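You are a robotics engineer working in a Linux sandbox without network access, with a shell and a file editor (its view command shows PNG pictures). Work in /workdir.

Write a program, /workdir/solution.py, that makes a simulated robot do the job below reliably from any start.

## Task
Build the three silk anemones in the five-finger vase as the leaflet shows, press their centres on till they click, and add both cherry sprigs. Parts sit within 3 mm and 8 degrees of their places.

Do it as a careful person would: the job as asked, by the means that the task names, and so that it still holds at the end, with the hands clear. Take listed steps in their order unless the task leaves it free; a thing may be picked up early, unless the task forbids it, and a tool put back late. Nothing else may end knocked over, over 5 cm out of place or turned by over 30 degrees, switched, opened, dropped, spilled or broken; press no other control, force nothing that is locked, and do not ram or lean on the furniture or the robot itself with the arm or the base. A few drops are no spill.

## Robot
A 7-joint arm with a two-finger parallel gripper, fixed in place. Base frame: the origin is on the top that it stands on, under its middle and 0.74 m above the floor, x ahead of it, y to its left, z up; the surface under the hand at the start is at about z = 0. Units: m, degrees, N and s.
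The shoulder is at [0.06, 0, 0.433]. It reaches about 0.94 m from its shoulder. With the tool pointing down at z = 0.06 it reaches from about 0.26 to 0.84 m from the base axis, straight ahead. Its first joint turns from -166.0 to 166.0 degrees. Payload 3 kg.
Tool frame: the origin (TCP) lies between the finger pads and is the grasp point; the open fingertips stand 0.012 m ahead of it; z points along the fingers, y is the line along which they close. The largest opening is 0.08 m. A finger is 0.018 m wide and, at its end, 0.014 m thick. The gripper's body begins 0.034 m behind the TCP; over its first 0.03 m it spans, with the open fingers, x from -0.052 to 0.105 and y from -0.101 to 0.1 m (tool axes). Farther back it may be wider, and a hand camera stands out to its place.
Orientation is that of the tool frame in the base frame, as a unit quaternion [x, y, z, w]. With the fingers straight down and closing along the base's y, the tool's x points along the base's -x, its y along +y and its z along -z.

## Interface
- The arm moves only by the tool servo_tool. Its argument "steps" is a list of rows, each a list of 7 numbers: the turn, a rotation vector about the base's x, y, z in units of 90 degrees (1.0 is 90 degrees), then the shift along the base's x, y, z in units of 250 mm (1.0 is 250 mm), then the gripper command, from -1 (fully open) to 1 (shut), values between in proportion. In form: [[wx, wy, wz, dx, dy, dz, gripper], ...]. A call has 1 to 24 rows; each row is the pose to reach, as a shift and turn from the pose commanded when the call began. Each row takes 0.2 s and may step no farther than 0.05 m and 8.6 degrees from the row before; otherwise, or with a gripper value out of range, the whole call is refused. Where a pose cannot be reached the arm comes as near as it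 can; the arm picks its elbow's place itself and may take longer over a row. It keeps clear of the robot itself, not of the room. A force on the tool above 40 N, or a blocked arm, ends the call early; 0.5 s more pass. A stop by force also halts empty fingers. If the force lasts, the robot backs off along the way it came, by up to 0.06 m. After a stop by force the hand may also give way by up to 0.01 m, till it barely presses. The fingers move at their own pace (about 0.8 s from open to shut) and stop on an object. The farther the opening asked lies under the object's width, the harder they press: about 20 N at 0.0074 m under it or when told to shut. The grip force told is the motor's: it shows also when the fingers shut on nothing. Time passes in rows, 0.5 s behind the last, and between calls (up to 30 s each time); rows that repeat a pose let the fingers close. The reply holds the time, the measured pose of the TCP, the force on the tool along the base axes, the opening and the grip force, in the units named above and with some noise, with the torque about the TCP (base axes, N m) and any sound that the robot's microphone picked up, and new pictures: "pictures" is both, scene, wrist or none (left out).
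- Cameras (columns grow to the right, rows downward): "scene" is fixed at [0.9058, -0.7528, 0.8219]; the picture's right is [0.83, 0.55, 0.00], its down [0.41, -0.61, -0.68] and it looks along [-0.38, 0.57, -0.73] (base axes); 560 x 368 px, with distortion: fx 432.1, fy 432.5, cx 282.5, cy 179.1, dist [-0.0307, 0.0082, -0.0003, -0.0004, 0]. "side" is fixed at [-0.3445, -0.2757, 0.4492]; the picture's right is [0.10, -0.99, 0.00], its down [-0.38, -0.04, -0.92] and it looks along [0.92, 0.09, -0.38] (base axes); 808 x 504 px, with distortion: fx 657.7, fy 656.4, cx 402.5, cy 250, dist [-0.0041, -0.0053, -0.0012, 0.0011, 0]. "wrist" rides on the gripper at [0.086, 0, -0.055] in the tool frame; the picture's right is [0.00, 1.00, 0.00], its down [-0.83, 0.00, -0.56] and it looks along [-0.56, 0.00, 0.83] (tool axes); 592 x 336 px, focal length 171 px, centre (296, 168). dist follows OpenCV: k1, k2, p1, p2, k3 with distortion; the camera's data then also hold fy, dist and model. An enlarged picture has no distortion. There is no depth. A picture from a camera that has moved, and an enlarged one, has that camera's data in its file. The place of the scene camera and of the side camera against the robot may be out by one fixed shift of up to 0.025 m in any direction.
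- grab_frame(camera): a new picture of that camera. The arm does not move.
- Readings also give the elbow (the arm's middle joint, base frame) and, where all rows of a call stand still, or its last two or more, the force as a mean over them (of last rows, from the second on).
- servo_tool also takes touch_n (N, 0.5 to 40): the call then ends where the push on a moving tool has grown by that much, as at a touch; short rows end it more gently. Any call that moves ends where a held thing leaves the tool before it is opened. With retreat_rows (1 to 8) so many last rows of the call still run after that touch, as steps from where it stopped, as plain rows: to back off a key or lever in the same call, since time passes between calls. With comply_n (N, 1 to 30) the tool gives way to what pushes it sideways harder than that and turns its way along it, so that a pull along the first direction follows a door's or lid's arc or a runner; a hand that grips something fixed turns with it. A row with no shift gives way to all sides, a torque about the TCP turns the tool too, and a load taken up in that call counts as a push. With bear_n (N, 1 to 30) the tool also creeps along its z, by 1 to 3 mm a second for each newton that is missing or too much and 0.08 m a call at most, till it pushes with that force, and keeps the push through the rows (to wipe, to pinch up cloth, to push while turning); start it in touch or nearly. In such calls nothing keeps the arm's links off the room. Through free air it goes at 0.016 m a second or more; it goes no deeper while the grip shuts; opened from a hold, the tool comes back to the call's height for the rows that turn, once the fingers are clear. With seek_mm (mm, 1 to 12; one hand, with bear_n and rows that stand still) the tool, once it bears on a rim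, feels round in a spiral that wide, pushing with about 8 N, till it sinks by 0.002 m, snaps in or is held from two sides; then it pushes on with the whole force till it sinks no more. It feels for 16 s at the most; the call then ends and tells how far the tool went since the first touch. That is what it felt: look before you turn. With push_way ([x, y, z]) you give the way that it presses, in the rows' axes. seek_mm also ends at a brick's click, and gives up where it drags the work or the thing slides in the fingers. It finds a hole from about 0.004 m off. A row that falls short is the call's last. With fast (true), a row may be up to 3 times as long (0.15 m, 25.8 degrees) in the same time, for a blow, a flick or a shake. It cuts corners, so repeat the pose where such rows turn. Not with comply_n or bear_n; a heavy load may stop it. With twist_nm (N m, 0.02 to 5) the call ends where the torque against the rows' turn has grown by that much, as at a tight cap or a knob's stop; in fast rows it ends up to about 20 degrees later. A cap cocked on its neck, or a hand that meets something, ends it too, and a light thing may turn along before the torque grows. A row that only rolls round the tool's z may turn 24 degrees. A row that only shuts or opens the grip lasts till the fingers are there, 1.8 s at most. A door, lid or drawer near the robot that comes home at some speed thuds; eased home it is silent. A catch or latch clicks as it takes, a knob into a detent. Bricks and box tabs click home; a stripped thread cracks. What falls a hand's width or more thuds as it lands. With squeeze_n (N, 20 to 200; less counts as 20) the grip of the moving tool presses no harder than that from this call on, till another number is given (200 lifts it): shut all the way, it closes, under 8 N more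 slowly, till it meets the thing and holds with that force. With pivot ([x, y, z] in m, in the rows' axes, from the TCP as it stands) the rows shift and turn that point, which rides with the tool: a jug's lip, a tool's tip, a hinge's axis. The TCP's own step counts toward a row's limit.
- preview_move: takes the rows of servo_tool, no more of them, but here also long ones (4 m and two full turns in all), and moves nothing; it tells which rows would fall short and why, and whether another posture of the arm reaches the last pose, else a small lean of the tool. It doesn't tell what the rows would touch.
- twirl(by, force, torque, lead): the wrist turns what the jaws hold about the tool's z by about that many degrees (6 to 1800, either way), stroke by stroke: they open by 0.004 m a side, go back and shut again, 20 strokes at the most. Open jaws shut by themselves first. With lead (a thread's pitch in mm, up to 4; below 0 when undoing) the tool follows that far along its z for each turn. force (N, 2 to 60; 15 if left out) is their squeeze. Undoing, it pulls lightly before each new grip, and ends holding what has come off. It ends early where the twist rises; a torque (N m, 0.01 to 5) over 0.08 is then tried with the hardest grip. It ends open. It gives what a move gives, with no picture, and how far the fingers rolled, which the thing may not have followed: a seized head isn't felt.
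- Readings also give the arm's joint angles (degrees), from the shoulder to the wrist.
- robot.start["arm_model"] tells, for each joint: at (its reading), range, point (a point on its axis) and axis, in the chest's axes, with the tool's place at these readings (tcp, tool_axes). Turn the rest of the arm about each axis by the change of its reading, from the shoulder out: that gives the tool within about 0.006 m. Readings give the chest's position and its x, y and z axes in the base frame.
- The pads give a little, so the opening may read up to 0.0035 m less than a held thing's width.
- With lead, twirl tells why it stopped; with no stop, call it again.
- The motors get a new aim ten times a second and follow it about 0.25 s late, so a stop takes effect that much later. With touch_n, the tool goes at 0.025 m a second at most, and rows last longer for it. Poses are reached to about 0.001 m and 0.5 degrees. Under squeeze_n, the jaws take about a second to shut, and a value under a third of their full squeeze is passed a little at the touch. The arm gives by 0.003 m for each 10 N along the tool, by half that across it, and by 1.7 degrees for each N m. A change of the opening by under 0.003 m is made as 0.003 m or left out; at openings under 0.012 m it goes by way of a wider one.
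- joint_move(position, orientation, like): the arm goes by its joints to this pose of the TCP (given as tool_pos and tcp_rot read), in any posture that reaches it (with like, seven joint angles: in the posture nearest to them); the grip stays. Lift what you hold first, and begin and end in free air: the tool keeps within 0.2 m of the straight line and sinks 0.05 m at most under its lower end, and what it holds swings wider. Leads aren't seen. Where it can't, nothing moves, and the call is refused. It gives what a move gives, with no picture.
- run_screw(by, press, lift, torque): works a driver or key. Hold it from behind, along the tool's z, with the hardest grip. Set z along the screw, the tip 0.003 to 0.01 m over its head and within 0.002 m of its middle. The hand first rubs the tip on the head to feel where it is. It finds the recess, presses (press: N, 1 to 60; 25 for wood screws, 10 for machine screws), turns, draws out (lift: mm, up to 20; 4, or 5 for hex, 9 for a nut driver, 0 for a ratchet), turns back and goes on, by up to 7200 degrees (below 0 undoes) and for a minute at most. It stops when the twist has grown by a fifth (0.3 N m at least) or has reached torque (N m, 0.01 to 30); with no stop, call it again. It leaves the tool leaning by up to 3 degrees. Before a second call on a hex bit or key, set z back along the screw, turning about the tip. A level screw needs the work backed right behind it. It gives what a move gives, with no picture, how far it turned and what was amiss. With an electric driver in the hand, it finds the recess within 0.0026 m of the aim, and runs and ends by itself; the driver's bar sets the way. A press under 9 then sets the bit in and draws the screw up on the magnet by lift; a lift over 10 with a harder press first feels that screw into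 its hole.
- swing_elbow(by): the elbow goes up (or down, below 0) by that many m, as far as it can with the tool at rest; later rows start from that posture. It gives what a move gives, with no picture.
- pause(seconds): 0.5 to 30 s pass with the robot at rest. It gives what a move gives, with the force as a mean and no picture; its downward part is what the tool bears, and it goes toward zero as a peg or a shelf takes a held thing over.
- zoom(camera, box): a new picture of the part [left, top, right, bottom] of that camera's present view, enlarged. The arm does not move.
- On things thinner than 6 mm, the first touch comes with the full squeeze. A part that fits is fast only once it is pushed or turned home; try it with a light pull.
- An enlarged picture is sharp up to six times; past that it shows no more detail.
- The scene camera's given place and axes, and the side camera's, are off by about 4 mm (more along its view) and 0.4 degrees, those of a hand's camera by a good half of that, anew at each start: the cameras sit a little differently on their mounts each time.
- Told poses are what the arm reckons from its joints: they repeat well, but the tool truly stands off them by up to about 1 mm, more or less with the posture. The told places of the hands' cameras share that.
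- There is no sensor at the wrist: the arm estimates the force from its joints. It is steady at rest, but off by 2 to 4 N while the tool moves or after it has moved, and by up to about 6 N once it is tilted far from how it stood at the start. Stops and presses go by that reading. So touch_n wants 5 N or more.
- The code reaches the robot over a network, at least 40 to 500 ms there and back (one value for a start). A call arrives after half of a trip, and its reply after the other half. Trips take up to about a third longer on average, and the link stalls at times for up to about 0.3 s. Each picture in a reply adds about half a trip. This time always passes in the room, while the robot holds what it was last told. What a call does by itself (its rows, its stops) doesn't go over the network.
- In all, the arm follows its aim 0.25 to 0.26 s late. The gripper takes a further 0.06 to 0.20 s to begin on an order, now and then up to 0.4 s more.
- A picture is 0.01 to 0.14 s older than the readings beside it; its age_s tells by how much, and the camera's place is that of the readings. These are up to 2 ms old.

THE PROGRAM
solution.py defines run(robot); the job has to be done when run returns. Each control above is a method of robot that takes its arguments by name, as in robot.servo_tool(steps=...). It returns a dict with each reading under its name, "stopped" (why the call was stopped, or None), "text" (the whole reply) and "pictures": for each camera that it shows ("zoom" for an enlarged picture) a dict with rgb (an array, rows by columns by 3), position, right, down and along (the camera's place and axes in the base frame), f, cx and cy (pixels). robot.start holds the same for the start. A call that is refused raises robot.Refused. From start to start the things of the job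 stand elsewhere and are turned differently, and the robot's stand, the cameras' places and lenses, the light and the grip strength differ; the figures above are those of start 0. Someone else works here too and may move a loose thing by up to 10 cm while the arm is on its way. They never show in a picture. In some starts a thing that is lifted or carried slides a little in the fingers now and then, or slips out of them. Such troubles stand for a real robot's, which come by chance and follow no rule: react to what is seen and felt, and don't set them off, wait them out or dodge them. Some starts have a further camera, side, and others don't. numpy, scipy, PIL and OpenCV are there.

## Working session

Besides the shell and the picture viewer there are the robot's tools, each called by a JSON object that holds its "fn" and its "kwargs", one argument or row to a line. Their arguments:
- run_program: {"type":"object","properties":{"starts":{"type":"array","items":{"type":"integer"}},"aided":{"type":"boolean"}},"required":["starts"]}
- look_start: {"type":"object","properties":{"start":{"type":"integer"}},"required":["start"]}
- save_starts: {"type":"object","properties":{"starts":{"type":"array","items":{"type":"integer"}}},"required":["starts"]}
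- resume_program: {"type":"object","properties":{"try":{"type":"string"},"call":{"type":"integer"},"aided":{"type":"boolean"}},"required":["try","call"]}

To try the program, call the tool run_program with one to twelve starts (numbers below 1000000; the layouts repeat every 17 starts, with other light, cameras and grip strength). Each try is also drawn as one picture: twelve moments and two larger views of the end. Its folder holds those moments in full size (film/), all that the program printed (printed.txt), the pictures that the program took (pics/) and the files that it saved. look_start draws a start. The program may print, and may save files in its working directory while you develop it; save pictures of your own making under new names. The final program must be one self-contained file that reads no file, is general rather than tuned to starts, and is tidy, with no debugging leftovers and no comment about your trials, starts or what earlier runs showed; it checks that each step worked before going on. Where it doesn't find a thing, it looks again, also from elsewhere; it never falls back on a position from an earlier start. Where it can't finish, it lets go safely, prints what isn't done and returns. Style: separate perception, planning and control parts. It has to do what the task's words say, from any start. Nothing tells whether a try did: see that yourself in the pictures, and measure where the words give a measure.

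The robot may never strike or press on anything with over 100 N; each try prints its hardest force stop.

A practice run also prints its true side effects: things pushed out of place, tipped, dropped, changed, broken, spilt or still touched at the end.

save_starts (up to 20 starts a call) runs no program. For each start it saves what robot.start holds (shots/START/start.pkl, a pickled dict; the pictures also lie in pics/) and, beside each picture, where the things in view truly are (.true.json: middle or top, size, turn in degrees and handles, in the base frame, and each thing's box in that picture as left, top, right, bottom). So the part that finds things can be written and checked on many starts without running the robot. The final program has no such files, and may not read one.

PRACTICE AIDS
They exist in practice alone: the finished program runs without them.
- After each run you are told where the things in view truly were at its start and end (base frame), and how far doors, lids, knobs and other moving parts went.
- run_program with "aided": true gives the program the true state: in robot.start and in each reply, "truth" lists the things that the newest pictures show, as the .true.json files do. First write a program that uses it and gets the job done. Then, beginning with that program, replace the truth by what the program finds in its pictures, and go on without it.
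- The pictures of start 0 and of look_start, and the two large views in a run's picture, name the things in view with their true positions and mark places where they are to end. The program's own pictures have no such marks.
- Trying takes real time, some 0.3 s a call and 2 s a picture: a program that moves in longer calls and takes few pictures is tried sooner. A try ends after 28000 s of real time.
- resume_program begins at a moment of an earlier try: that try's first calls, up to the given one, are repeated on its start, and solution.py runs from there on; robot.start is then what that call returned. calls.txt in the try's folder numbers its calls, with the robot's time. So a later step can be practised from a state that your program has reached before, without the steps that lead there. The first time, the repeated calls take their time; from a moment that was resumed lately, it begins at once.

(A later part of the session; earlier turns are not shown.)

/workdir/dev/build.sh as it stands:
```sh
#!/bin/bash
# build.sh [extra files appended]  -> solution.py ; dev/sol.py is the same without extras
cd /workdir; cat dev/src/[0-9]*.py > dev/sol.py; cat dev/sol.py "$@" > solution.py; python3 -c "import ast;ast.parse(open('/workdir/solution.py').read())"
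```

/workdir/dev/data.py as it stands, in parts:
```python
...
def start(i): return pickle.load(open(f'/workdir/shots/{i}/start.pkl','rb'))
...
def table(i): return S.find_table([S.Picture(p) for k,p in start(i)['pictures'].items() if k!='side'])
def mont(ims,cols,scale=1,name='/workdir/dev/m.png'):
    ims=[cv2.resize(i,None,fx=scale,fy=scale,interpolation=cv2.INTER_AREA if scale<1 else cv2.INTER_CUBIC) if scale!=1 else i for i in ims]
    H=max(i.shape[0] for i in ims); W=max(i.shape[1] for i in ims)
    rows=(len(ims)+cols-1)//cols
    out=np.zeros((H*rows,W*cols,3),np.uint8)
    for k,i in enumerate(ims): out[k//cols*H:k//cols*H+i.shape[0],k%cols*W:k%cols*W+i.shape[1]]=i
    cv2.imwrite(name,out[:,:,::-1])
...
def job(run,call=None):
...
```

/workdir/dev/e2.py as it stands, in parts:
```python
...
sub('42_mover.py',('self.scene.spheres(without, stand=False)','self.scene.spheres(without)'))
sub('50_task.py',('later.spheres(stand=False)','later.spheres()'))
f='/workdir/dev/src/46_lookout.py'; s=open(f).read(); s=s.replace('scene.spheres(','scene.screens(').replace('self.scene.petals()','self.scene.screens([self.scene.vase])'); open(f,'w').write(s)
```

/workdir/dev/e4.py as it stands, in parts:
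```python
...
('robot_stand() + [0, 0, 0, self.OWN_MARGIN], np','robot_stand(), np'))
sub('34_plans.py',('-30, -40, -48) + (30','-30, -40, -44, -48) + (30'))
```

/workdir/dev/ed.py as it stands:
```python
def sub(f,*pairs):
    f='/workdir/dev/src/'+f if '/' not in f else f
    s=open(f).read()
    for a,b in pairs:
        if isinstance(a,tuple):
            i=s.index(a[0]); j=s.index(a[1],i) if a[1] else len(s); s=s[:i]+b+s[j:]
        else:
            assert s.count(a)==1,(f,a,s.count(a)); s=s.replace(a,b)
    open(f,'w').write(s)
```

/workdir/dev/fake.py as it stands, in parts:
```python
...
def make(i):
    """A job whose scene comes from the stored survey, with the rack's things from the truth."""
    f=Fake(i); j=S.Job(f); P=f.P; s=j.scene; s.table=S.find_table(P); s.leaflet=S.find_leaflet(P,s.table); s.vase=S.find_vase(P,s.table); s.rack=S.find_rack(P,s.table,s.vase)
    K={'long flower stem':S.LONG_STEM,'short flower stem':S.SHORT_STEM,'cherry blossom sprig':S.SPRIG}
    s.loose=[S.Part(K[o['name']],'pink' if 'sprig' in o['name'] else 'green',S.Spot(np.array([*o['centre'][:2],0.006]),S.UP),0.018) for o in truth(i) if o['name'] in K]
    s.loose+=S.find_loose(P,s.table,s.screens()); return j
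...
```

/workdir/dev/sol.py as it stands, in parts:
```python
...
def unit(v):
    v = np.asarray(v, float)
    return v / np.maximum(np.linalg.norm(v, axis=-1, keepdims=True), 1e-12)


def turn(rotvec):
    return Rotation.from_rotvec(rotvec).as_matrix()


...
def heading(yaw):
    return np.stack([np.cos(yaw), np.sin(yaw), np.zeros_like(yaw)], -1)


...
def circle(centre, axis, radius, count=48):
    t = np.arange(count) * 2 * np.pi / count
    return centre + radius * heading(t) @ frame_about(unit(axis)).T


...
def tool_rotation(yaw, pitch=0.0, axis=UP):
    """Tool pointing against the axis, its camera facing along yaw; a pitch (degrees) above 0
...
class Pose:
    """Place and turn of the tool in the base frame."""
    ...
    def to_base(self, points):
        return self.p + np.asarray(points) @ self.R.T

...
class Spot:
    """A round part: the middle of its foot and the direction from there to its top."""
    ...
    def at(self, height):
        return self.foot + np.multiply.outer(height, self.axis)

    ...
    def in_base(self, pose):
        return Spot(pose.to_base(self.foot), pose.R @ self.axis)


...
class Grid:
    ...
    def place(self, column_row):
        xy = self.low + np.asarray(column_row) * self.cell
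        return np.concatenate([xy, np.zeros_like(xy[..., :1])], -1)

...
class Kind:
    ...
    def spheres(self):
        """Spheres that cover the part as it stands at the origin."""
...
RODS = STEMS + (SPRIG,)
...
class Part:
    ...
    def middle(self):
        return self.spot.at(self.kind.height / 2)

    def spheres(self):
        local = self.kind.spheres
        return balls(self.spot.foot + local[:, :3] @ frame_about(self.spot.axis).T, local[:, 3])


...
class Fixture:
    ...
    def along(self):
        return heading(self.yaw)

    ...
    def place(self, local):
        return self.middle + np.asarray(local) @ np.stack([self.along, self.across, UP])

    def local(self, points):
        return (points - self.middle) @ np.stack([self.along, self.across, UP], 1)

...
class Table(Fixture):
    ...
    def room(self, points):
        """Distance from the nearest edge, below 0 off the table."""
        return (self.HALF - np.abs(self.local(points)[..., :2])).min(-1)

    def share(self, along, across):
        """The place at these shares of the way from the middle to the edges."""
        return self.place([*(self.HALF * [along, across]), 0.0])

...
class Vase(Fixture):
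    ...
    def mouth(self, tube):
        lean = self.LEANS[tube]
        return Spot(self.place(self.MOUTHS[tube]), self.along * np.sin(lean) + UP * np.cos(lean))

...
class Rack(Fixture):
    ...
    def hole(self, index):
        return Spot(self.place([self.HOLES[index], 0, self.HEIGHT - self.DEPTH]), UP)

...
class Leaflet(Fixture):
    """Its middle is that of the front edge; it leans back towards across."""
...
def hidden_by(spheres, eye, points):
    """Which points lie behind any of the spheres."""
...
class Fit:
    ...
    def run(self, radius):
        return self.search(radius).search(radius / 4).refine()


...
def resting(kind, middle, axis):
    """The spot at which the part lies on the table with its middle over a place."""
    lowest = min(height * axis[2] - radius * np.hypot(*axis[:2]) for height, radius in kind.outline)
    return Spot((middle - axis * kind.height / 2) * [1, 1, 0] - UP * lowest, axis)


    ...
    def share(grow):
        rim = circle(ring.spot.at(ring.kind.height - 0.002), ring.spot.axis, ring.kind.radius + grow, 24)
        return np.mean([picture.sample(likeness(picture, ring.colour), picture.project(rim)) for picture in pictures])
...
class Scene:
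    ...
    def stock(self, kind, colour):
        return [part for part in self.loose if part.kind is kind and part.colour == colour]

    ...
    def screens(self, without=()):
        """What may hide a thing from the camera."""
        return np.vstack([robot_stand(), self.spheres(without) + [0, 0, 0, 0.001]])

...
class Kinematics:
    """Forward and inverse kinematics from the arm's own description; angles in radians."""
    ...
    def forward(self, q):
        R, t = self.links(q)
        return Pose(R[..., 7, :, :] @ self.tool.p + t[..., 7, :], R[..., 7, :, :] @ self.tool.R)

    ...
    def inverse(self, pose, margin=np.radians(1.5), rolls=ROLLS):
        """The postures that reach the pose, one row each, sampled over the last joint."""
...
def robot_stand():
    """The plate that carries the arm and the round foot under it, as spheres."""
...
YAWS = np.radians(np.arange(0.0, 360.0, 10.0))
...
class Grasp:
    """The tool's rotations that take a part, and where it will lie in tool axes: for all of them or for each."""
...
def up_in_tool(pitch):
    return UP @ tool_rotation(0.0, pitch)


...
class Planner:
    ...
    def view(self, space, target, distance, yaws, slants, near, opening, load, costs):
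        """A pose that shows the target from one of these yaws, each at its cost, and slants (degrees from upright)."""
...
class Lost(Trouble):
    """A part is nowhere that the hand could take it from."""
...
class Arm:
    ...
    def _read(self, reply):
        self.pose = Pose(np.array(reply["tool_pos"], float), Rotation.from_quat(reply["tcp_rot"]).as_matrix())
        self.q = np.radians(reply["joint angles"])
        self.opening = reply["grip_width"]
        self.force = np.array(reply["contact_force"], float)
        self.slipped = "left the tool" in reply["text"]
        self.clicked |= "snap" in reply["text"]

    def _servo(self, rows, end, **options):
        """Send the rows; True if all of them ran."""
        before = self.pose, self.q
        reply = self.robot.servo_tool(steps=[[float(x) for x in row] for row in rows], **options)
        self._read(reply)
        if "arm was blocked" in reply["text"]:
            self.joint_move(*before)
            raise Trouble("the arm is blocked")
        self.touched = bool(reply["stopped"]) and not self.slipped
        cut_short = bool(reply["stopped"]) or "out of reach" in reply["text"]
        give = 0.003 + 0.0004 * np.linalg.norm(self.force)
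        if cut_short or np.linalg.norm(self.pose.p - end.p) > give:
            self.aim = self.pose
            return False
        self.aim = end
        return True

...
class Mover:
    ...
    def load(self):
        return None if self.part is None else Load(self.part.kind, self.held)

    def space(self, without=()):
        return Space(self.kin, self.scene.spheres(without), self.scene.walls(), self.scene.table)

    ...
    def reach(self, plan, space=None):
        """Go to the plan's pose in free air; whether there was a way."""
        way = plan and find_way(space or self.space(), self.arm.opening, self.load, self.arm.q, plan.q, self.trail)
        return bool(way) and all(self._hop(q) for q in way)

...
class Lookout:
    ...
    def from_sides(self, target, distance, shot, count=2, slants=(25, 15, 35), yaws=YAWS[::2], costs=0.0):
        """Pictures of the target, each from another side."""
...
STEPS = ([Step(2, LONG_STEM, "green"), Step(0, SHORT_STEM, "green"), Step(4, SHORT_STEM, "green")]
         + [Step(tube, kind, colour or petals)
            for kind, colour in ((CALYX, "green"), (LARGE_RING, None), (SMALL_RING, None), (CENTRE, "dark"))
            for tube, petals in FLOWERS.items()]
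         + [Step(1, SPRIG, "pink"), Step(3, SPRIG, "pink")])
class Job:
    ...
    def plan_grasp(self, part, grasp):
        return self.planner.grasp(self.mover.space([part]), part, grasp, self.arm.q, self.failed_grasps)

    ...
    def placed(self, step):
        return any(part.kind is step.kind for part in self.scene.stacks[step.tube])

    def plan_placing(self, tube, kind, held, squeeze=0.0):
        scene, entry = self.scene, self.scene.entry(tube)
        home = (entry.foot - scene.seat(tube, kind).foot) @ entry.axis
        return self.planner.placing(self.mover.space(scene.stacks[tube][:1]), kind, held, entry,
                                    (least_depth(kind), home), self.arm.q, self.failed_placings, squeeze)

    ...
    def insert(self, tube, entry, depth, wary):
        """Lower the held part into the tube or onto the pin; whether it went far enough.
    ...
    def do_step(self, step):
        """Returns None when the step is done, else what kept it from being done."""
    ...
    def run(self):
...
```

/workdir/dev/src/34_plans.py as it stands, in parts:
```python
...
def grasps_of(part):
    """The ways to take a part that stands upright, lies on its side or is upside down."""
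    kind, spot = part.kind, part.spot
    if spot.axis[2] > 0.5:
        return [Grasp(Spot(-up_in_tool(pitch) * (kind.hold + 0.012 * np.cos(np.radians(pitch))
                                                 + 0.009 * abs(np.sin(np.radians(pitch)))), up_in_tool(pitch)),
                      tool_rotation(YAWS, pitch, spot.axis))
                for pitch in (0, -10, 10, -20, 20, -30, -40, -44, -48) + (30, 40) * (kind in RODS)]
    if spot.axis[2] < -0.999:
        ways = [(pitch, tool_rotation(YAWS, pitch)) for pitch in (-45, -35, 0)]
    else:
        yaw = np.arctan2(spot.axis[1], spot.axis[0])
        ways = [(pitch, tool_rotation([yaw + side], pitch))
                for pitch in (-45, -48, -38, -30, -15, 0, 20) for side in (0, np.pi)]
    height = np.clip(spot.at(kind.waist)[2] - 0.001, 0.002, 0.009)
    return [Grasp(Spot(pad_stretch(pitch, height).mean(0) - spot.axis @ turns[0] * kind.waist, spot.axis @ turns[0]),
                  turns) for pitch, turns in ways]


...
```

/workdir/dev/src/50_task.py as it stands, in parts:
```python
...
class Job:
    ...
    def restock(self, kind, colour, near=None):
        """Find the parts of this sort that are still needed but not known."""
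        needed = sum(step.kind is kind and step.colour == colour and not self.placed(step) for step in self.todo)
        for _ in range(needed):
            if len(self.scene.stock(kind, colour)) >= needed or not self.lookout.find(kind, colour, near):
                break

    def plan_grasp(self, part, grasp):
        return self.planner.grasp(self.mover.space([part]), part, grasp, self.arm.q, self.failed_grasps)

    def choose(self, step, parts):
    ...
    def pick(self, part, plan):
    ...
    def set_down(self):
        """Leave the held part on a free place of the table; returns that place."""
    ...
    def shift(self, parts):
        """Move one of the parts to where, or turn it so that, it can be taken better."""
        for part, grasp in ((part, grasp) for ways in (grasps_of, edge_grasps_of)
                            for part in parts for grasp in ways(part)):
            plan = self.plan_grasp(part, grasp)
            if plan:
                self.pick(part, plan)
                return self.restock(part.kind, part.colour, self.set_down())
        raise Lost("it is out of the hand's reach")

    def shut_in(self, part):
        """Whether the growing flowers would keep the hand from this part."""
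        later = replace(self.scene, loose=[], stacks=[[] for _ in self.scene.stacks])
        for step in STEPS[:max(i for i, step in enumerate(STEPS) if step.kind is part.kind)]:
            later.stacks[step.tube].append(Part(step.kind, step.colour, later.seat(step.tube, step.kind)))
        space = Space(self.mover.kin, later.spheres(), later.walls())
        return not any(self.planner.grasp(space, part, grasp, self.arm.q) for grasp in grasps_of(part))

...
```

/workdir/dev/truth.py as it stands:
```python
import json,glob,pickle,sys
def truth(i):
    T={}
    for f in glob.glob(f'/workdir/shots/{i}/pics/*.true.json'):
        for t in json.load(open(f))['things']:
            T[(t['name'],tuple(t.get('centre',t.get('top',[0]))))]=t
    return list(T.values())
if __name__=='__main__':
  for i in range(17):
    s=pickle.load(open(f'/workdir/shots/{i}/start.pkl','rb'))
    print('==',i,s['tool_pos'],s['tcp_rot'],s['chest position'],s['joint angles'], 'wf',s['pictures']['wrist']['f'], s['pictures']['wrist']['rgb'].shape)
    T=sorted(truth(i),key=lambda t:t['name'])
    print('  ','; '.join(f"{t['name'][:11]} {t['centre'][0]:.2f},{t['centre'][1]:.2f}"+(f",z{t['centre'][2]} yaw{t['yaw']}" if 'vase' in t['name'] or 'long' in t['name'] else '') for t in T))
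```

```bash
cd /workdir/dev && head -30 mc3.py | cut -c1-200; head -5 carry.py stuck.py fol.py| cut -c1-200; cat fake.py | head -30; cat > lay.py <<'E'
from data import *
np.set_printoptions(precision=2,suppress=True,linewidth=220)
seen={}
for d in sorted(glob.glob('/workdir/runs/0[56]*_start*'))[::-1]:
    r=d.split('/')[-1]; lay=int(r.split('start')[1])%17
    st=sorted(glob.glob(d+'/state*.pkl'))
    if lay in seen or len(st)!=17: continue
    seen[lay]=r,int(st[0][-8:-4])
for lay in sorted(seen):
    j=job(*seen[lay]); s=j.scene; t=s.table; L=lambda p:t.local(p)[:2]; A=lambda f:round((np.degrees(f.yaw-t.yaw)+90)%180-90)
    print(lay,seen[lay],'tyaw',round(np.degrees(t.yaw)),'base',L(np.zeros(3)),'vase',L(s.vase.middle),A(s.vase),'rack',L(s.rack.middle),A(s.rack),'leaf',L(s.leaflet.middle),A(s.leaflet),'v-r %.2f'%np.linalg.norm(s.vase.middle-s.rack.middle),'reach %.2f'%np.linalg.norm(s.vase.middle))
E
python3 lay.py
```

```text
"""centres that have rolled against the vase or the rack"""
from mc import *
rnd=np.random.default_rng(int(sys.argv[1])); cnt={}
for k in range(int(sys.argv[2])):
    run=rnd.choice(RUNS); calls=[int(f[-8:-4]) for f in sorted(glob.glob(f'/workdir/runs/{run}/state*.pkl'))][12:15]
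    if not calls: continue
    j,step,part=case(run,int(rnd.choice(calls)))
    if part.kind is not S.CENTRE: continue
    which=rnd.choice(['vase','vase','rack']); fx=getattr(j.scene,which); a=rnd.uniform(-1,1); side=rnd.choice([-1,1])
    if which=='vase':
        th=rnd.uniform(0,6.28); n=2.6; loc=np.array([(0.11+0.009)*np.sign(np.cos(th))*abs(np.cos(th))**(2/n),(0.038+0.009)*np.sign(np.sin(th))*abs(np.sin(th))**(2/n),0])
    else: loc=np.array([a*0.11,side*(0.022+0.011),0])
    p=fx.place(loc); part.spot=S.resting(S.CENTRE,p,S.heading(rnd.uniform(0,6.28)))
    t=time.time(); w=ways(j,step,part); cnt[which,w]=cnt.get((which,w),0)+1
    print(run,which,loc[:2].round(3),p[:2].round(2),w,round(time.time()-t,1),flush=True)
print(cnt)
==> carry.py <==
from data import *
import time,glob
S._log=lambda *a:None
ims=[]
for run in sys.argv[1:]:

==> stuck.py <==

_take0 = Job.take
def _take1(j, step):
    Job.take = _take0
    part = j.scene.stock(step.kind, step.colour)[0]; j.scene.loose.remove(part); j.arm.asked = 0.0

==> fol.py <==
"""fol.py runs... : how far the joints must go in the chosen plans' straight moves"""
from data import *
import glob,os
S._log=lambda *a:None
def follow(j,plan):
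"""Dry run of the start: kinematic fake robot that replays survey pictures."""
from data import *
import time
class Fake:
    class Refused(Exception): pass
    def __init__(s,i): s.start=start(i); s.o=dict(s.start); s.P=survey(i); s.k=0
    def joint_move(s,position,orientation,like):
        s.o=dict(s.o); s.o.update({'tool_pos':position,'tcp_rot':orientation,'joint angles':like}); return s.o
    def zoom(s,camera,box): s.k+=1; return {'pictures':{'zoom':s.P[(s.k-1)%6].data}}
def make(i):
    """A job whose scene comes from the stored survey, with the rack's things from the truth."""
    f=Fake(i); j=S.Job(f); P=f.P; s=j.scene; s.table=S.find_table(P); s.leaflet=S.find_leaflet(P,s.table); s.vase=S.find_vase(P,s.table); s.rack=S.find_rack(P,s.table,s.vase)
    K={'long flower stem':S.LONG_STEM,'short flower stem':S.SHORT_STEM,'cherry blossom sprig':S.SPRIG}
    s.loose=[S.Part(K[o['name']],'pink' if 'sprig' in o['name'] else 'green',S.Spot(np.array([*o['centre'][:2],0.006]),S.UP),0.018) for o in truth(i) if o['name'] in K]
    s.loose+=S.find_loose(P,s.table,s.screens()); return j
if __name__=='__main__':
  for i in (map(int,sys.argv[1:]) if sys.argv[1:] else range(17)):
    j=make(i); s=j.scene; out=[]; t=time.time(); m=j.mover; j.lookout.overview()
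    for st in S.STEPS:
        tube,kind=st.tube,st.kind; parts=s.stock(kind,st.colour); why=''
        part,held,plan=j.choose(st,parts)
        pl=plan and j.plan_placing(tube,kind,held)
        if pl:
            try:
                j.arm.opening=S.open_width(kind); m.travel(plan); s.loose.remove(part); m.part,m.held=part,held; j.arm.opening=np.mean(kind.widths); m.check_hold=lambda:0; m.travel(pl)
            except S.Trouble as e: why+='NOWAY'
            m.part=m.held=None; part.spot=s.seat(tube,kind); s.stacks[tube].append(part); pitch=round(S.pitch_of(held))
            if kind is S.CENTRE and not j.planner.pressing(m.space([s.stacks[tube][0],part]),S.Spot(part.spot.at(0.02),part.spot.axis),j.arm.q): why+='NOPRESS'
            if pitch or why or plan.cost+pl.cost>6: out.append(f"{kind.name[:2]}{tube}/{pitch}{why}({plan.cost:.0f},{pl.cost:.0f})")
        else:
0 ('063_start136', 24) tyaw 0 base [-0.45  0.12] vase [-0.04  0.03] -68 rack [-0.25 -0.12] -5 leaf [0.31 0.05] -9 v-r 0.26 reach 0.42
1 ('063_start137', 101) tyaw 0 base [-0.5   0.18] vase [0.03 0.  ] -58 rack [0.25 0.06] 1 leaf [-0.35 -0.06] 8 v-r 0.23 reach 0.56
2 ('063_start138', 63) tyaw -1 base [-0.4   0.07] vase [-0.01 -0.21] 90 rack [-0.21 -0.14] -2 leaf [0.26 0.11] -8 v-r 0.21 reach 0.48
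3 ('063_start139', 23) tyaw 0 base [-0.51  0.07] vase [-0.06  0.06] -84 rack [-0.25 -0.1 ] 21 leaf [0.34 0.09] 12 v-r 0.25 reach 0.45
4 ('063_start140', 26) tyaw 0 base [-0.5  -0.07] vase [ 0.02 -0.  ] -89 rack [-0.18 -0.06] 0 leaf [0.34 0.09] -8 v-r 0.21 reach 0.53
5 ('053_start107', 52) tyaw 44 base [-0.51  0.02] vase [ 0.17 -0.1 ] 87 rack [-0.24 -0.07] -14 leaf [0.31 0.12] -3 v-r 0.41 reach 0.69
6 ('063_start142', 24) tyaw 0 base [-0.31  0.12] vase [ 0.05 -0.19] 87 rack [-0.29 -0.07] 8 leaf [0.3  0.06] -19 v-r 0.36 reach 0.47
7 ('059_start126', 23) tyaw 0 base [-0.4   0.12] vase [-0.02 -0.08] 11 rack [-0.29 -0.08] 5 leaf [0.35 0.05] -4 v-r 0.27 reach 0.43
8 ('063_start144', 27) tyaw -1 base [-0.45 -0.03] vase [ 0.01 -0.11] 14 rack [-0.18  0.03] -10 leaf [0.29 0.12] -6 v-r 0.24 reach 0.47
9 ('059_start128', 25) tyaw -1 base [-0.45  0.12] vase [-0.01 -0.11] -8 rack [-0.27 -0.04] 1 leaf [0.3  0.08] -2 v-r 0.27 reach 0.50
10 ('059_start129', 23) tyaw 0 base [-0.4   0.12] vase [ 0.08 -0.21] -4 rack [-0.24 -0.11] 12 leaf [0.36 0.05] -4 v-r 0.34 reach 0.58
11 ('059_start130', 25) tyaw -1 base [-0.51  0.12] vase [-0.13 -0.17] -12 rack [-0.27 -0.07] 1 leaf [0.31 0.08] 5 v-r 0.17 reach 0.48
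12 ('059_start131', 23) tyaw 0 base [-0.45  0.07] vase [-0.06  0.07] -79 rack [-0.3  -0.11] -5 leaf [0.37 0.05] 8 v-r 0.30 reach 0.39
13 ('059_start132', 58) tyaw 0 base [-0.41  0.12] vase [-0.05 -0.06] -83 rack [-0.28 -0.14] 14 leaf [0.27 0.1 ] 11 v-r 0.25 reach 0.40
14 ('063_start133', 63) tyaw 0 base [-0.41  0.12] vase [-0.02 -0.08] 0 rack [-0.26 -0.04] -4 leaf [0.31 0.  ] 1 v-r 0.24 reach 0.44
15 ('063_start134', 27) tyaw 0 base [-0.5   0.02] vase [ 0.02 -0.18] -88 rack [-0.21 -0.07] -2 leaf [0.36 0.05] -2 v-r 0.25 reach 0.55
16 ('063_start135', 25) tyaw 45 base [-0.5   0.02] vase [ 0.   -0.16] 7 rack [-0.21 -0.04] -4 leaf [0.36 0.05] 12 v-r 0.25 reach 0.54
```

```bash
cd /workdir/dev && cat > lay2.py <<'E'
from data import *
from scipy.spatial.distance import cdist
np.set_printoptions(precision=3,suppress=True,linewidth=220)
import fake
def low(sp): return sp[sp[:,2]-sp[:,3]<0.11]
def gap(a,b): return (cdist(a[:,:2],b[:,:2])-a[:,3:]-b[:,3]).min()
if __name__=='__main__':
  G={}; out=[]
  for i in range(17):
    j=fake.make(i); s=j.scene; t=s.table
    out.append(S.Scene(s.table,s.vase,s.rack,s.leaflet,s.loose))
    T={'vase':s.vase.spheres(),'rack':s.rack.spheres(),'leaf':s.leaflet.spheres(),'stand':S.robot_stand()}
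    for a in T:
        for b in T:
            if a<b: G.setdefault((a,b),[]).append(gap(T[a],T[b]))
        G.setdefault((a,'edge'),[]).append((t.room(T[a][:,:3])-T[a][:,3]).min())
    P=[p for p in s.loose if not p.sunk]
    for p in P:
        for a in T: G.setdefault(('part',a),[]).append(gap(p.spheres(),T[a]))
        G.setdefault(('part','part'),[]).append(min(gap(p.spheres(),o.spheres()) for o in P if o is not p))
        G.setdefault(('part','edge'),[]).append(t.room(p.middle)-p.kind.radius)
        G.setdefault((p.kind.name,'reach'),[]).append(np.linalg.norm(p.middle[:2]-[0.06,0]))
        if i!=1:
            G.setdefault((p.kind.name,'along'),[]).append(t.local(p.middle)[0]); G.setdefault((p.kind.name,'across'),[]).append(t.local(p.middle)[1])
  for k,v in G.items(): print(k,np.percentile(v,[0,10,50,90,100]))
  pickle.dump([dict(table=(s.table.middle,s.table.yaw),leaflet=(s.leaflet.middle,s.leaflet.yaw)) for s in out],open('lays.pkl','wb'))
E
python3 lay2.py
```

```text
('vase', 'edge') [0.033 0.056 0.178 0.231 0.249]
('rack', 'vase') [0.017 0.034 0.076 0.159 0.256]
('rack', 'stand') [-0.011 -0.004  0.034  0.084  0.478]
('rack', 'edge') [0.165 0.186 0.218 0.264 0.278]
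('leaf', 'vase') [0.05  0.082 0.14  0.228 0.258]
('leaf', 'rack') [0.181 0.239 0.283 0.328 0.369]
('leaf', 'stand') [0.104 0.26  0.376 0.442 0.475]
('leaf', 'edge') [0.007 0.012 0.02  0.056 0.062]
('stand', 'vase') [0.136 0.148 0.198 0.32  0.398]
('stand', 'edge') [-0.174 -0.157 -0.093 -0.043  0.006]
('part', 'vase') [0.025 0.048 0.154 0.293 0.473]
('part', 'rack') [0.019 0.05  0.184 0.435 0.613]
('part', 'leaf') [0.029 0.102 0.281 0.493 0.633]
('part', 'stand') [0.003 0.114 0.299 0.613 0.7  ]
('part', 'part') [0.02  0.032 0.062 0.123 0.236]
('part', 'edge') [0.027 0.053 0.149 0.291 0.336]
('calyx', 'reach') [0.128 0.245 0.347 0.475 0.776]
('calyx', 'along') [-0.465 -0.342 -0.171 -0.033  0.132]
('calyx', 'across') [-0.301 -0.26  -0.184  0.033  0.076]
('centre', 'reach') [0.13  0.195 0.355 0.506 0.72 ]
('centre', 'along') [-0.452 -0.356 -0.18  -0.014  0.089]
('centre', 'across') [-0.302 -0.276 -0.193  0.059  0.09 ]
('small ring', 'reach') [0.231 0.4   0.631 0.808 0.828]
('small ring', 'along') [-0.101  0.027  0.184  0.38   0.472]
('small ring', 'across') [-0.3   -0.283 -0.191 -0.01   0.044]
('large ring', 'reach') [0.134 0.407 0.633 0.776 0.843]
('large ring', 'along') [-0.113  0.001  0.23   0.34   0.437]
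('large ring', 'across') [-0.287 -0.266 -0.15  -0.02   0.032]
```

```bash
cd /workdir/dev && cat > dry.py <<'E'
"""dry.py first n [step]: planning-only runs on random layouts"""
from data import *
from lay2 import gap
from scipy.spatial.transform import Rotation as Ro
import sys,time
from dataclasses import replace
np.set_printoptions(precision=2,suppress=True,linewidth=220)
S._log=lambda *a:None
LAYS=pickle.load(open('/workdir/dev/lays.pkl','rb')); ST=start(0)
def layout(seed):
    r=np.random.default_rng(seed); U=r.uniform; i=int(r.integers(17)); L=LAYS[i]; m=-1 if i==1 else 1
    t=S.Table(*L['table']); leaf=S.Leaflet(*L['leaflet']); fixed=[(S.robot_stand(),0.0,0.136),(leaf.spheres(),0.15,0.05)]
    P=lambda a,b:t.place([m*a,m*b,0]); reach=lambda p:np.linalg.norm(p[:2]-[0.06,0])
    while True:
        rack=S.Rack(P(U(-.31,-.17),U(-.15,.04)),t.yaw+np.radians(U(-21,21))); vase=S.Vase(P(U(-.13,.17),U(-.22,.08)),U(0,np.pi)); rs,vs=rack.spheres(),vase.spheres()
        if gap(rs,vs)>0.017 and all(gap(rs,f)>a-0.01 and gap(vs,f)>b for f,a,b in fixed) and (t.room(vs[:,:3])-vs[:,3]).min()>0.033 and reach(vase.middle)<0.66 and reach(rack.middle)<0.72: break
    end=int(np.sign(m*rack.along@t.along))
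    loose=[S.Part(k,'pink' if k is S.SPRIG else 'green',rack.hole(2+end*(h-2)),0.018) for h,k in enumerate((S.SHORT_STEM,S.SHORT_STEM,S.SPRIG,S.LONG_STEM,S.SPRIG))]
    obs=[(S.robot_stand(),0.003),(leaf.spheres(),0.03),(rs,0.02),(vs,0.025)]
    for kind,cols,al in ((S.LARGE_RING,'red white blue',(-.11,.45)),(S.SMALL_RING,'red white blue',(-.11,.47)),(S.CALYX,'green '*3,(-.46,.13)),(S.CENTRE,'dark '*3,(-.46,.1))):
        for c in cols.split():
            while True:
                p=S.Part(kind,c,S.Spot(P(U(*al),U(-.3,.08)),S.UP)); sp=p.spheres()
                if 0.128<reach(p.middle)<0.84 and t.room(p.middle)-kind.radius>0.027 and all(gap(sp,o)>g for o,g in obs): break
            loose.append(p); obs.append((sp,0.02))
    return i,t,vase,rack,leaf,loose
class Bot:
    class Refused(Exception): pass
    def __init__(s): s.start=ST; s.o=dict(ST); s.kin=S.Kinematics(ST); s.block=0; s.ev=[]
    def out(s,text='',stopped=None): return dict(s.o,text=text,stopped=stopped)
    def joint_move(s,position,orientation,like):
        s.o.update({'tool_pos':position,'tcp_rot':orientation,'joint angles':like}); return s.out()
    def servo_tool(s,steps,touch_n=None):
        row=np.array(steps[-1]); s.o['grip_width']=max((1-row[6])*0.04,s.block)
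        if touch_n==12: return s.out('snap','touch')
        if np.abs(row[:6]).max()>1e-6:
            pose=S.Pose(np.array(s.o['tool_pos'])+row[3:6]*.25,S.turn(row[:3]*np.pi/2)@Ro.from_quat(s.o['tcp_rot']).as_matrix()); q=s.kin.inverse(pose,0.0)
            if not len(q): s.ev.append('OOR'); return s.out('out of reach')
            q0=np.radians(s.o['joint angles']); q=q[np.sum((q-q0)**2,1).argmin()]
            s.o.update({'tool_pos':pose.p,'tcp_rot':Ro.from_matrix(pose.R).as_quat(),'joint angles':np.degrees(q)})
        return s.out()
def make(seed):
    i,t,vase,rack,leaf,loose=layout(seed); b=Bot(); j=S.Job(b); s=j.scene; s.table,s.vase,s.rack,s.leaflet,s.loose=t,vase,rack,leaf,loose
    lo,mv,arm=j.lookout,j.mover,j.arm; ev=b.ev; down=[]
    eye=lambda:arm.pose.to_base(arm.mount.p)
    def hid(pts,without): return S.hidden_by(s.screens(without),eye(),np.reshape(pts,(-1,3))).mean()>0.7
    def measure(part,radius):
        b.block=np.mean(part.kind.widths)*(radius<0.005)
        if hid(part.spot.at(np.linspace(part.sunk,part.kind.height,6)+0.002),[part]): ev.append('blind'); return False
        return True
    def held():
        mv.part.spot,mv.part.sunk=mv.held.in_base(arm.pose),0
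        if hid(mv.part.spot.at(np.linspace(0,0.03,4)),[s.vase]): ev.append('heldhid'); return None
        return 0.0
    def entry(tube):
        if hid(s.entry(tube).at(0.002),s.stacks[tube]+[s.vase]): ev.append('entryhid')
        return s.entry(tube)
    let0=mv.let_go
    def let_go():
        p=mv.part; sp=mv.held.in_base(arm.pose); b.block=0
        if p.kind in S.RODS: sp=S.resting(p.kind,sp.at(p.kind.height/2),S.unit(sp.axis*[1,1,0]+1e-6))
        else: sp=S.Spot(sp.foot*[1,1,0],S.UP)
        down[:]=[S.Part(p.kind,p.colour,sp)]; let0()
    def find(kind,colour,near=None):
        if not down or near is None: return False
        lo.from_sides(near*[1,1,0],0.19,lambda:0,1); s.loose.append(down.pop()); ev.append('moved:'+kind.name[:2]); return True
    lo.measure,lo.measure_held,lo.measure_entry,lo.find,mv.let_go=measure,held,entry,find,let_go
    lo.still_holds=lo.sees_home=lambda *a,**k:True
    arm.look_ahead=lambda t:0
    def survey(p):
        q=j.planner.view(mv.space(),vase.mouth(2).foot,0.33,S.YAWS[::2],(25,15),arm.q,0.08,None,np.zeros(18)); arm.joint_move(q.ready,q.q)
    lo.survey=survey
    mend0=j.mend
    def mend(tr,step=None): ev.append('!'+str(tr)[:28]); return mend0(tr,step)
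    j.mend=mend; do0=j.do_step
    def do(step):
        n=len(ev); import copy; r=do0(step)
        if len(ev)>n: ev.insert(n,f'|{step.kind.name[:2]}{step.tube}')
        return r
    j.do_step=do
    return j,b,i
if __name__=='__main__':
    import io,contextlib,traceback
    for seed in range(int(sys.argv[1]),int(sys.argv[1])+int(sys.argv[2])):
        t0=time.process_time(); j,b,i=make(seed); o=io.StringIO()
        try:
            with contextlib.redirect_stdout(o): j.run()
        except Exception: o.write('EXC '+traceback.format_exc()[-300:])
        r=o.getvalue().strip(); print(seed,'lay',i,'ok' if r.startswith('Done') else 'FAIL '+r.replace('\n',' ')[:150],' '.join(b.ev)[:200],'%.0fs'%(time.process_time()-t0),flush=True)
E
export OMP_NUM_THREADS=1 OPENBLAS_NUM_THREADS=1; timeout 500 python3 dry.py 0 4 > o0.txt 2>&1 & timeout 500 python3 dry.py 4 4 > o1.txt 2>&1; wait; cat o0.txt o1.txt
```

```text
0 lay 14 ok  87s
1 lay 8 FAIL Not done: the short stem for tube 5: it is out of the hand's reach. Not done: the calyx for tube 5: the part under it is lacking. Not done: the blue l  54s
2 lay 14 FAIL Not done: the calyx for tube 3: it is out of the hand's reach. Not done: the white large ring for tube 3: the part under it is lacking. Not done: the  !it is out of the hand's reac 73s
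3 lay 13 ok  85s
4 lay 12 ok  74s
5 lay 11 FAIL Not done: the centre for tube 3: it is out of the hand's reach. |ce2 blind !the centre isn't where it sh moved:ce 68s
6 lay 7 ok  96s
7 lay 16 ok  78s
```

```bash
cd /workdir/dev && cat > drw.py <<'E'
"""drw.py seeds: top view of random layouts"""
from dry import *
ims=[]
for seed in map(int,sys.argv[1:]):
    i,t,vase,rack,leaf,loose=layout(seed); im=np.full((400,640,3),255,np.uint8); f=lambda p:tuple(int(x) for x in (320+t.local(p)[0]*500,200-t.local(p)[1]*500))
    cv2.rectangle(im,f(t.share(-1,-1)),f(t.share(1,1)),(0,0,0),1)
    for sp,c in [(S.robot_stand(),(170,170,170)),(vase.spheres(),(200,180,120)),(rack.spheres(),(220,140,40)),(leaf.spheres(),(200,200,230))]+[(p.spheres(),{'green':(0,140,0),'pink':(255,100,200),'red':(220,0,0),'blue':(0,0,220),'white':(140,140,140),'dark':(0,0,0)}[p.colour]) for p in loose]:
        for s in sp: cv2.circle(im,f(s[:3]),max(1,int(s[3]*500)),c,-1)
    cv2.drawMarker(im,f(np.array([0.06,0,0])),(0,0,0)); cv2.putText(im,str(seed),(4,20),0,0.7,(0,0,0),2); ims.append(im)
    print(seed,[(str(p)[:6],p.spot.foot[:2].round(2).tolist()) for p in loose if np.linalg.norm(p.spot.foot[:2]-[0.06,0])<0.22])
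mont(ims,min(3,len(ims)),0.75)
E
python3 drw.py 1 2 5
```

```text
1 [('short ', [0.19, 0.02]), ('short ', [0.23, 0.01]), ('sprig', [0.27, 0.01]), ('calyx', [0.22, -0.1]), ('calyx', [0.12, -0.16]), ('centre', [0.18, -0.15])]
2 [('calyx', [0.24, -0.05]), ('calyx', [0.07, -0.16])]
5 [('centre', [0.13, -0.15])]
```

View /workdir/dev/m.png

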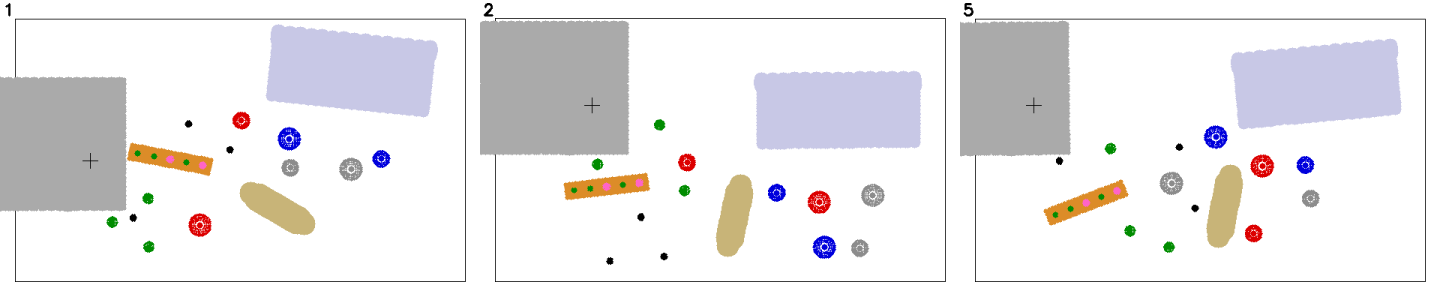

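```bash
cd /workdir/dev && sed -i 's/obs=\[(S.robot_stand(),0.003)/obs=[(S.robot_stand(),0.01)/' dry.py && python3 - <<'E'
from ed import sub
sub('/workdir/dev/dry.py',("    import io,contextlib,traceback\n","    import io,contextlib,traceback,os\n    if os.environ.get('FAST'): S.find_way=lambda sp,o,l,a,b,t:[b]\n"),
("for seed in range(int(sys.argv[1]),int(sys.argv[1])+int(sys.argv[2])):","for seed in ([int(x) for x in sys.argv[1].split(',') if x] if ',' in sys.argv[1] else range(int(sys.argv[1]),int(sys.argv[1])+int(sys.argv[2]))):"),
("r.replace('\\n',' ')[:150]","'; '.join(l[14:] for l in r.split('\\n') if 'lacking' not in l)[:150]"))
E
export OMP_NUM_THREADS=1 OPENBLAS_NUM_THREADS=1 FAST=1; (python3 dry.py 0 30 > o0.txt 2>&1 &  python3 dry.py 30 30 > o1.txt 2>&1; wait; cat o0.txt o1.txt | grep -v "ok  [0-9]*s")
```

```text
Still running in the background as job /tmp/bash_jobs.1000/a25e8136fcb2 (pid 17079).
```

```bash
cd /workdir/dev; sleep 120; wc -l o0.txt o1.txt; cat o0.txt o1.txt | grep -v "ok  [0-9]*s" | cut -c1-260
```

```text
  22 o0.txt
  24 o1.txt
  46 total
1 lay 8 FAIL short stem for tube 5: it is out of the hand's reach.  45s
2 lay 14 FAIL calyx for tube 3: it is out of the hand's reach. !it is out of the hand's reac 56s
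13 lay 15 ok moved:sm 45s
17 lay 12 ok |ca2 moved:ca 65s
21 lay 5 FAIL short stem for tube 5: it is out of the hand's reach. moved:ce 46s
38 lay 4 FAIL short stem for tube 5: it is out of the hand's reach.  53s
39 lay 16 FAIL centre for tube 3: it is out of the hand's reach.  54s
41 lay 11 ok moved:sm 41s
42 lay 1 ok moved:la 39s
43 lay 8 FAIL short stem for tube 5: it is out of the hand's reach.  41s
44 lay 11 ok moved:sm 50s
45 lay 15 FAIL short stem for tube 5: it is out of the hand's reach.  39s
46 lay 8 FAIL short stem for tube 5: it is out of the hand's reach.  46s
52 lay 16 FAIL short stem for tube 5: it is out of the hand's reach.  49s
53 lay 12 ok moved:la moved:la 55s
```

```bash
cd /workdir/dev; cat > t.py <<'E'
from dry import *
for seed in (1,21,38,43,45,46,52):
    j,b,i=make(seed); s=j.scene; j.lookout.survey(0)
    part=s.loose[0]; s.loose=[p for k,p in enumerate(s.loose) if k not in (1,3)]; kind=part.kind; out=[]
    for pitch in (-85,-75,-65,-55,-48,-40,-20,0,20,40,55,70,85):
        up=S.up_in_tool(pitch)
        g=S.Grasp(S.Spot(-up*(kind.hold+0.012*np.cos(np.radians(pitch))+0.009*abs(np.sin(np.radians(pitch)))),up),S.tool_rotation(S.YAWS,pitch))
        p=j.plan_grasp(part,g); q=p and j.plan_placing(4,kind,g.held)
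        out.append('%d:%s/%s'%(pitch,'-' if not p else '%.1f'%p.cost,'-' if not q else '%.1f'%q.cost))
    print(seed,part.spot.foot[:2].round(3),'r %.3f'%np.linalg.norm(part.spot.foot[:2]-[0.06,0]),*out)
E
python3 t.py; python3 drw.py 2 39
```

```text
1 [0.19 0.02] r 0.129 -85:-/- -75:-/- -65:-/- -55:-/- -48:-/- -40:-/- -20:-/- 0:-/- 20:-/- 40:-/- 55:1.9/1.4 70:-/- 85:-/-
21 [0.18 0.04] r 0.131 -85:-/- -75:-/- -65:-/- -55:-/- -48:-/- -40:-/- -20:-/- 0:-/- 20:-/- 40:-/- 55:1.9/1.7 70:-/- 85:-/-
38 [0.2 0. ] r 0.136 -85:-/- -75:-/- -65:-/- -55:-/- -48:-/- -40:-/- -20:-/- 0:-/- 20:-/- 40:-/- 55:2.1/1.6 70:-/- 85:-/-
43 [ 0.18 -0.04] r 0.126 -85:-/- -75:-/- -65:-/- -55:-/- -48:-/- -40:-/- -20:-/- 0:-/- 20:-/- 40:-/- 55:2.5/1.6 70:-/- 85:-/-
45 [ 0.18 -0.04] r 0.127 -85:-/- -75:-/- -65:-/- -55:5.7/1.3 -48:-/- -40:-/- -20:-/- 0:-/- 20:-/- 40:-/- 55:2.5/1.5 70:-/- 85:-/-
46 [0.18 0.06] r 0.129 -85:-/- -75:-/- -65:-/- -55:-/- -48:-/- -40:-/- -20:-/- 0:-/- 20:-/- 40:-/- 55:2.7/1.5 70:-/- 85:-/-
52 [0.18 0.03] r 0.128 -85:-/- -75:-/- -65:-/- -55:2.9/1.9 -48:-/- -40:-/- -20:-/- 0:-/- 20:-/- 40:-/- 55:2.3/1.9 70:-/- 85:-/-
2 [('calyx', [0.24, -0.05]), ('calyx', [0.07, -0.16])]
39 [('short ', [0.21, 0.11]), ('calyx', [0.22, -0.07]), ('calyx', [0.21, -0.02])]
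```

```bash
cd /workdir/dev; python3 - <<'E'
from ed import sub
sub('34_plans.py',('(30, 40) * (kind in RODS)]','(30, 40, 50, 57, -55, -65) * (kind in RODS)]'))
E
./build.sh dev/dbg.py; cat o0.txt o1.txt | grep -v "ok  [0-9]*s" | cut -c1-200 | awk '$1>21 && $1<30 || $1>53'; python3 drw.py 2 39
```

```text
2 [('calyx', [0.24, -0.05]), ('calyx', [0.07, -0.16])]
39 [('short ', [0.21, 0.11]), ('calyx', [0.22, -0.07]), ('calyx', [0.21, -0.02])]
```

View /workdir/dev/m.png

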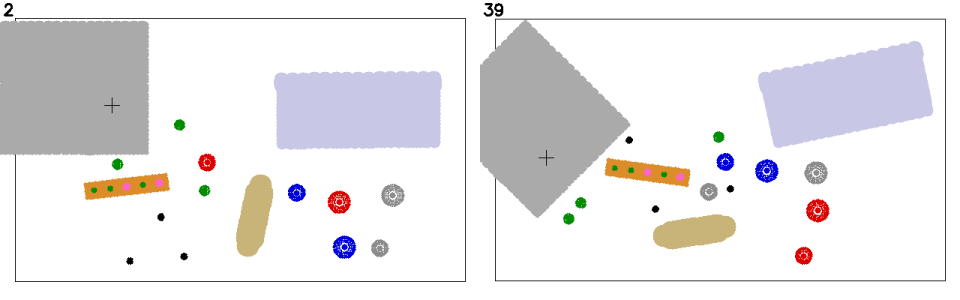

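```bash
cd /workdir/dev; python3 - <<'E'
from ed import sub
sub('50_task.py',
('''    def plan_grasp(self, part, grasp):
        return self.planner.grasp(self.mover.space([part]), part, grasp, self.arm.q, self.failed_grasps)
''','''    def plan_grasp(self, part, grasp, without=()):
        return self.planner.grasp(self.mover.space([part, *without]), part, grasp, self.arm.q, self.failed_grasps)

    def any_grasp(self, parts, without=()):
        """One of the parts and a plan for taking it, if only to move it; None if there is none."""
        options = ((part, self.plan_grasp(part, grasp, without))
                   for ways in (grasps_of, edge_grasps_of) for part in parts for grasp in ways(part))
        return next((option for option in options if option[1]), None)

    def in_the_way(self, part):
        """The loose parts round this one that keep the hand from it."""
        others = sorted(self.scene.loose, key=lambda other: np.linalg.norm((other.middle - part.middle)[:2]))[1:5]
        if not self.any_grasp([part], others):
            return []
        for other in others[::-1]:
            rest = [kept for kept in others if kept is not other]
            if rest and self.any_grasp([part], rest):
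                others = rest
        return others
'''),
(('''        """Move one of the parts to where, or turn it so that''','''    def shut_in(self'''),
'''        """Move one of the parts to where, or turn it so that, it can be taken better; else one that is in the way."""
        option = self.any_grasp(parts) or self.any_grasp(self.in_the_way(parts[0]))
        if option is None:
            raise Lost("it is out of the hand's reach")
        self.pick(*option)
        self.restock(option[0].kind, option[0].colour, self.set_down())

'''))
E
./build.sh dev/dbg.py; export OMP_NUM_THREADS=1 OPENBLAS_NUM_THREADS=1; (python3 dry.py 2,1,43 > o0.txt 2>&1 &  python3 dry.py 39,45,21 > o1.txt 2>&1; wait; cat o0.txt o1.txt)
```

```text
Still running in the background as job /tmp/bash_jobs.1000/bbf737ec51e5 (pid 17485).
```

```bash
cd /workdir/dev; sleep 60; cat o0.txt o1.txt; ps aux | grep dry.py | head
```

```text
2 lay 14 FAIL calyx for tube 3: it isn't to be seen.; sprig for tube 2: it can't be taken so that it would go on.; sprig for tube 4: it can't be taken so that it wo !it is out of the hand's reac |ca2 moved:sp moved:sp blind !the calyx isn't where it sho |sp1 heldhid heldhid !no way to put the sprig in p moved:sp heldhid heldhid !no way to put the sprig in p moved 166s
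1 lay 8 ok  105s
23 lay 0 ok  67s
24 lay 6 FAIL centre for tube 3: it is out of the hand's reach. !it is out of the hand's reac 77s
25 lay 8 FAIL short stem for tube 5: it is out of the hand's reach. moved:ce 53s
26 lay 14 ok  64s
27 lay 0 FAIL calyx for tube 3: it is out of the hand's reach. !it is out of the hand's reac 62s
39 lay 16 FAIL sprig for tube 4: it can't be taken so that it would go on. |ce2 moved:sp |sp3 moved:sp moved:sp moved:sp heldhid heldhid heldhid heldhid !no way to put the sprig in p moved:sp moved:sp moved:sp moved:sp moved:sp moved:sp moved:sp moved:sp moved:sp 182s
45 lay 15 ok  107s
55 lay 16 ok  53s
56 lay 6 ok  76s
57 lay 1 ok |ca2 moved:ca 58s
58 lay 8 ok  64s
59 lay 13 ok  48s
agent    17514  0.0  0.0   4320  2664 ?        S    12:52   0:00 grep dry.py
```

```bash
cd /workdir/dev; pkill -f dry.py; python3 - <<'E'
from ed import sub
sub('/workdir/dev/dry.py',("def make(seed):\n    i,t,vase,rack,leaf,loose=layout(seed); b=Bot(); j=S.Job(b); s=j.scene; s.table,s.vase,s.rack,s.leaflet,s.loose=t,vase,rack,leaf,loose\n",
"""def real():
    seen={}
    for d in sorted(glob.glob('/workdir/runs/0[56]*_start*'))[::-1]:
        r=d.split('/')[-1]; lay=int(r.split('start')[1])%17; st=sorted(glob.glob(d+'/state*.pkl'))
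        if lay not in seen and len(st)==17 and 'GAVE' not in open(d+'/log.txt').read(): seen[lay]=r,[int(f[-8:-4]) for f in st]
    return seen
def make(seed,state=None):
    b=Bot(); j=S.Job(b); s=j.scene
    if state:
        o=job(*state); i=0; vars(s).update(vars(o.scene)); j.arm.joint_move(j.mover.kin.forward(o.arm.q),o.arm.q); j.todo=[x for x in S.STEPS if not j.placed(x)]
    else: i,s.table,s.vase,s.rack,s.leaflet,s.loose=layout(seed)
    vase=s.vase
"""))
E
cat > lysp.py <<'E'
from dry import *
import os
if os.environ.get('FAST'): S.find_way=lambda sp,o,l,a,b,t:[b]
R=real()
for seed in ([int(x) for x in sys.argv[1].split(',') if x] if ',' in sys.argv[1] else range(int(sys.argv[1]),int(sys.argv[1])+int(sys.argv[2]))):
    r=np.random.default_rng(seed); lay=seed%17; k=15+int(r.integers(2)); j,b,_=make(0,(R[lay][0],R[lay][1][k])); s=j.scene; t0=time.process_time()
    part=s.stock(S.SPRIG,'pink')[0]; obs=np.vstack([s.spheres([part]),S.robot_stand()]); obs=obs[obs[:,2]-obs[:,3]<0.02]; part.sunk=0; a=part.middle*[1,1,0]
    while True:
        p=a+r.random()*(s.vase.middle-a)+r.normal(0,0.05,3)*[1,1,0]; part.spot=S.resting(S.SPRIG,p,S.heading(r.uniform(0,6.28)))
        if gap(part.spheres(),obs)>0.0 and s.table.room(p)>0.05: break
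    res=j.do_step(S.STEPS[k]); print(seed,'lay',lay,k,p[:2].round(2),'ok' if res is None else 'FAIL '+str(res),' '.join(b.ev)[:150],'%.0fs'%(time.process_time()-t0),flush=True)
E
export OMP_NUM_THREADS=1 OPENBLAS_NUM_THREADS=1 FAST=1; (timeout 500 python3 lysp.py 0 17 > o0.txt 2>&1 &  timeout 500 python3 lysp.py 17 17 > o1.txt 2>&1; wait; cat o0.txt o1.txt | cut -c1-200)
```

```text
0 lay 0 16 [ 0.29 -0.2 ] FAIL it is out of the hand's reach  1s
1 lay 1 15 [ 0.59 -0.05] ok  2s
2 lay 2 16 [ 0.23 -0.35] ok  1s
3 lay 3 16 [ 0.3  -0.08] FAIL it is out of the hand's reach  1s
4 lay 4 16 [0.44 0.07] ok  1s
5 lay 5 16 [0.5  0.36] FAIL it is out of the hand's reach  1s
6 lay 6 15 [ 0.19 -0.24] ok  4s
7 lay 7 16 [ 0.25 -0.19] FAIL it is out of the hand's reach  1s
8 lay 8 16 [0.4  0.05] ok |sp3 heldhid heldhid 1s
9 lay 9 15 [ 0.2  -0.04] ok  3s
10 lay 10 16 [ 0.3  -0.21] ok |sp3 heldhid heldhid 1s
11 lay 11 15 [ 0.44 -0.19] ok  3s
12 lay 12 16 [ 0.25 -0.07] FAIL it is out of the hand's reach |sp3 moved:sp moved:sp moved:sp moved:sp moved:sp moved:sp moved:sp moved:sp moved:sp moved:sp 12s
13 lay 13 16 [ 0.27 -0.24] FAIL it is out of the hand's reach  1s
Traceback (most recent call last):
  File "/workdir/dev/lysp.py", line 6, in <module>
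    r=np.random.default_rng(seed); lay=seed%17; k=15+int(r.integers(2)); j,b,_=make(0,(R[lay][0],R[lay][1][k])); s=j.scene; t0=time.process_time()
                                                                                       ~^^^^^
KeyError: 14
17 lay 0 16 [ 0.38 -0.25] FAIL it can't be taken so that it would go on |sp3 moved:sp moved:sp moved:sp moved:sp moved:sp moved:sp heldhid heldhid !no way to put the sprig in p moved:sp moved:sp moved
18 lay 1 16 [ 0.63 -0.24] FAIL it is out of the hand's reach  1s
19 lay 2 16 [ 0.3  -0.27] ok  1s
20 lay 3 16 [ 0.32 -0.07] FAIL it is out of the hand's reach  1s
21 lay 4 15 [0.36 0.13] ok  2s
22 lay 5 16 [0.38 0.18] ok  1s
23 lay 6 15 [ 0.24 -0.38] ok  4s
24 lay 7 15 [ 0.25 -0.29] ok  3s
25 lay 8 16 [ 0.24 -0.05] FAIL it can't be taken so that it would go on |sp3 moved:sp moved:sp moved:sp moved:sp moved:sp moved:sp moved:sp moved:sp moved:sp moved:sp moved:sp moved:sp 12s
26 lay 9 16 [ 0.37 -0.1 ] FAIL it is out of the hand's reach  1s
27 lay 10 15 [ 0.31 -0.31] ok  2s
28 lay 11 16 [ 0.28 -0.09] ok  1s
29 lay 12 16 [ 0.27 -0.1 ] FAIL it is out of the hand's reach |sp3 moved:sp moved:sp moved:sp moved:sp moved:sp moved:sp moved:sp moved:sp moved:sp moved:sp 12s
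30 lay 13 15 [ 0.27 -0.23] ok  3s
Traceback (most recent call last):
  File "/workdir/dev/lysp.py", line 6, in <module>
    r=np.random.default_rng(seed); lay=seed%17; k=15+int(r.integers(2)); j,b,_=make(0,(R[lay][0],R[lay][1][k])); s=j.scene; t0=time.process_time()
                                                                                       ~^^^^^
KeyError: 14
```

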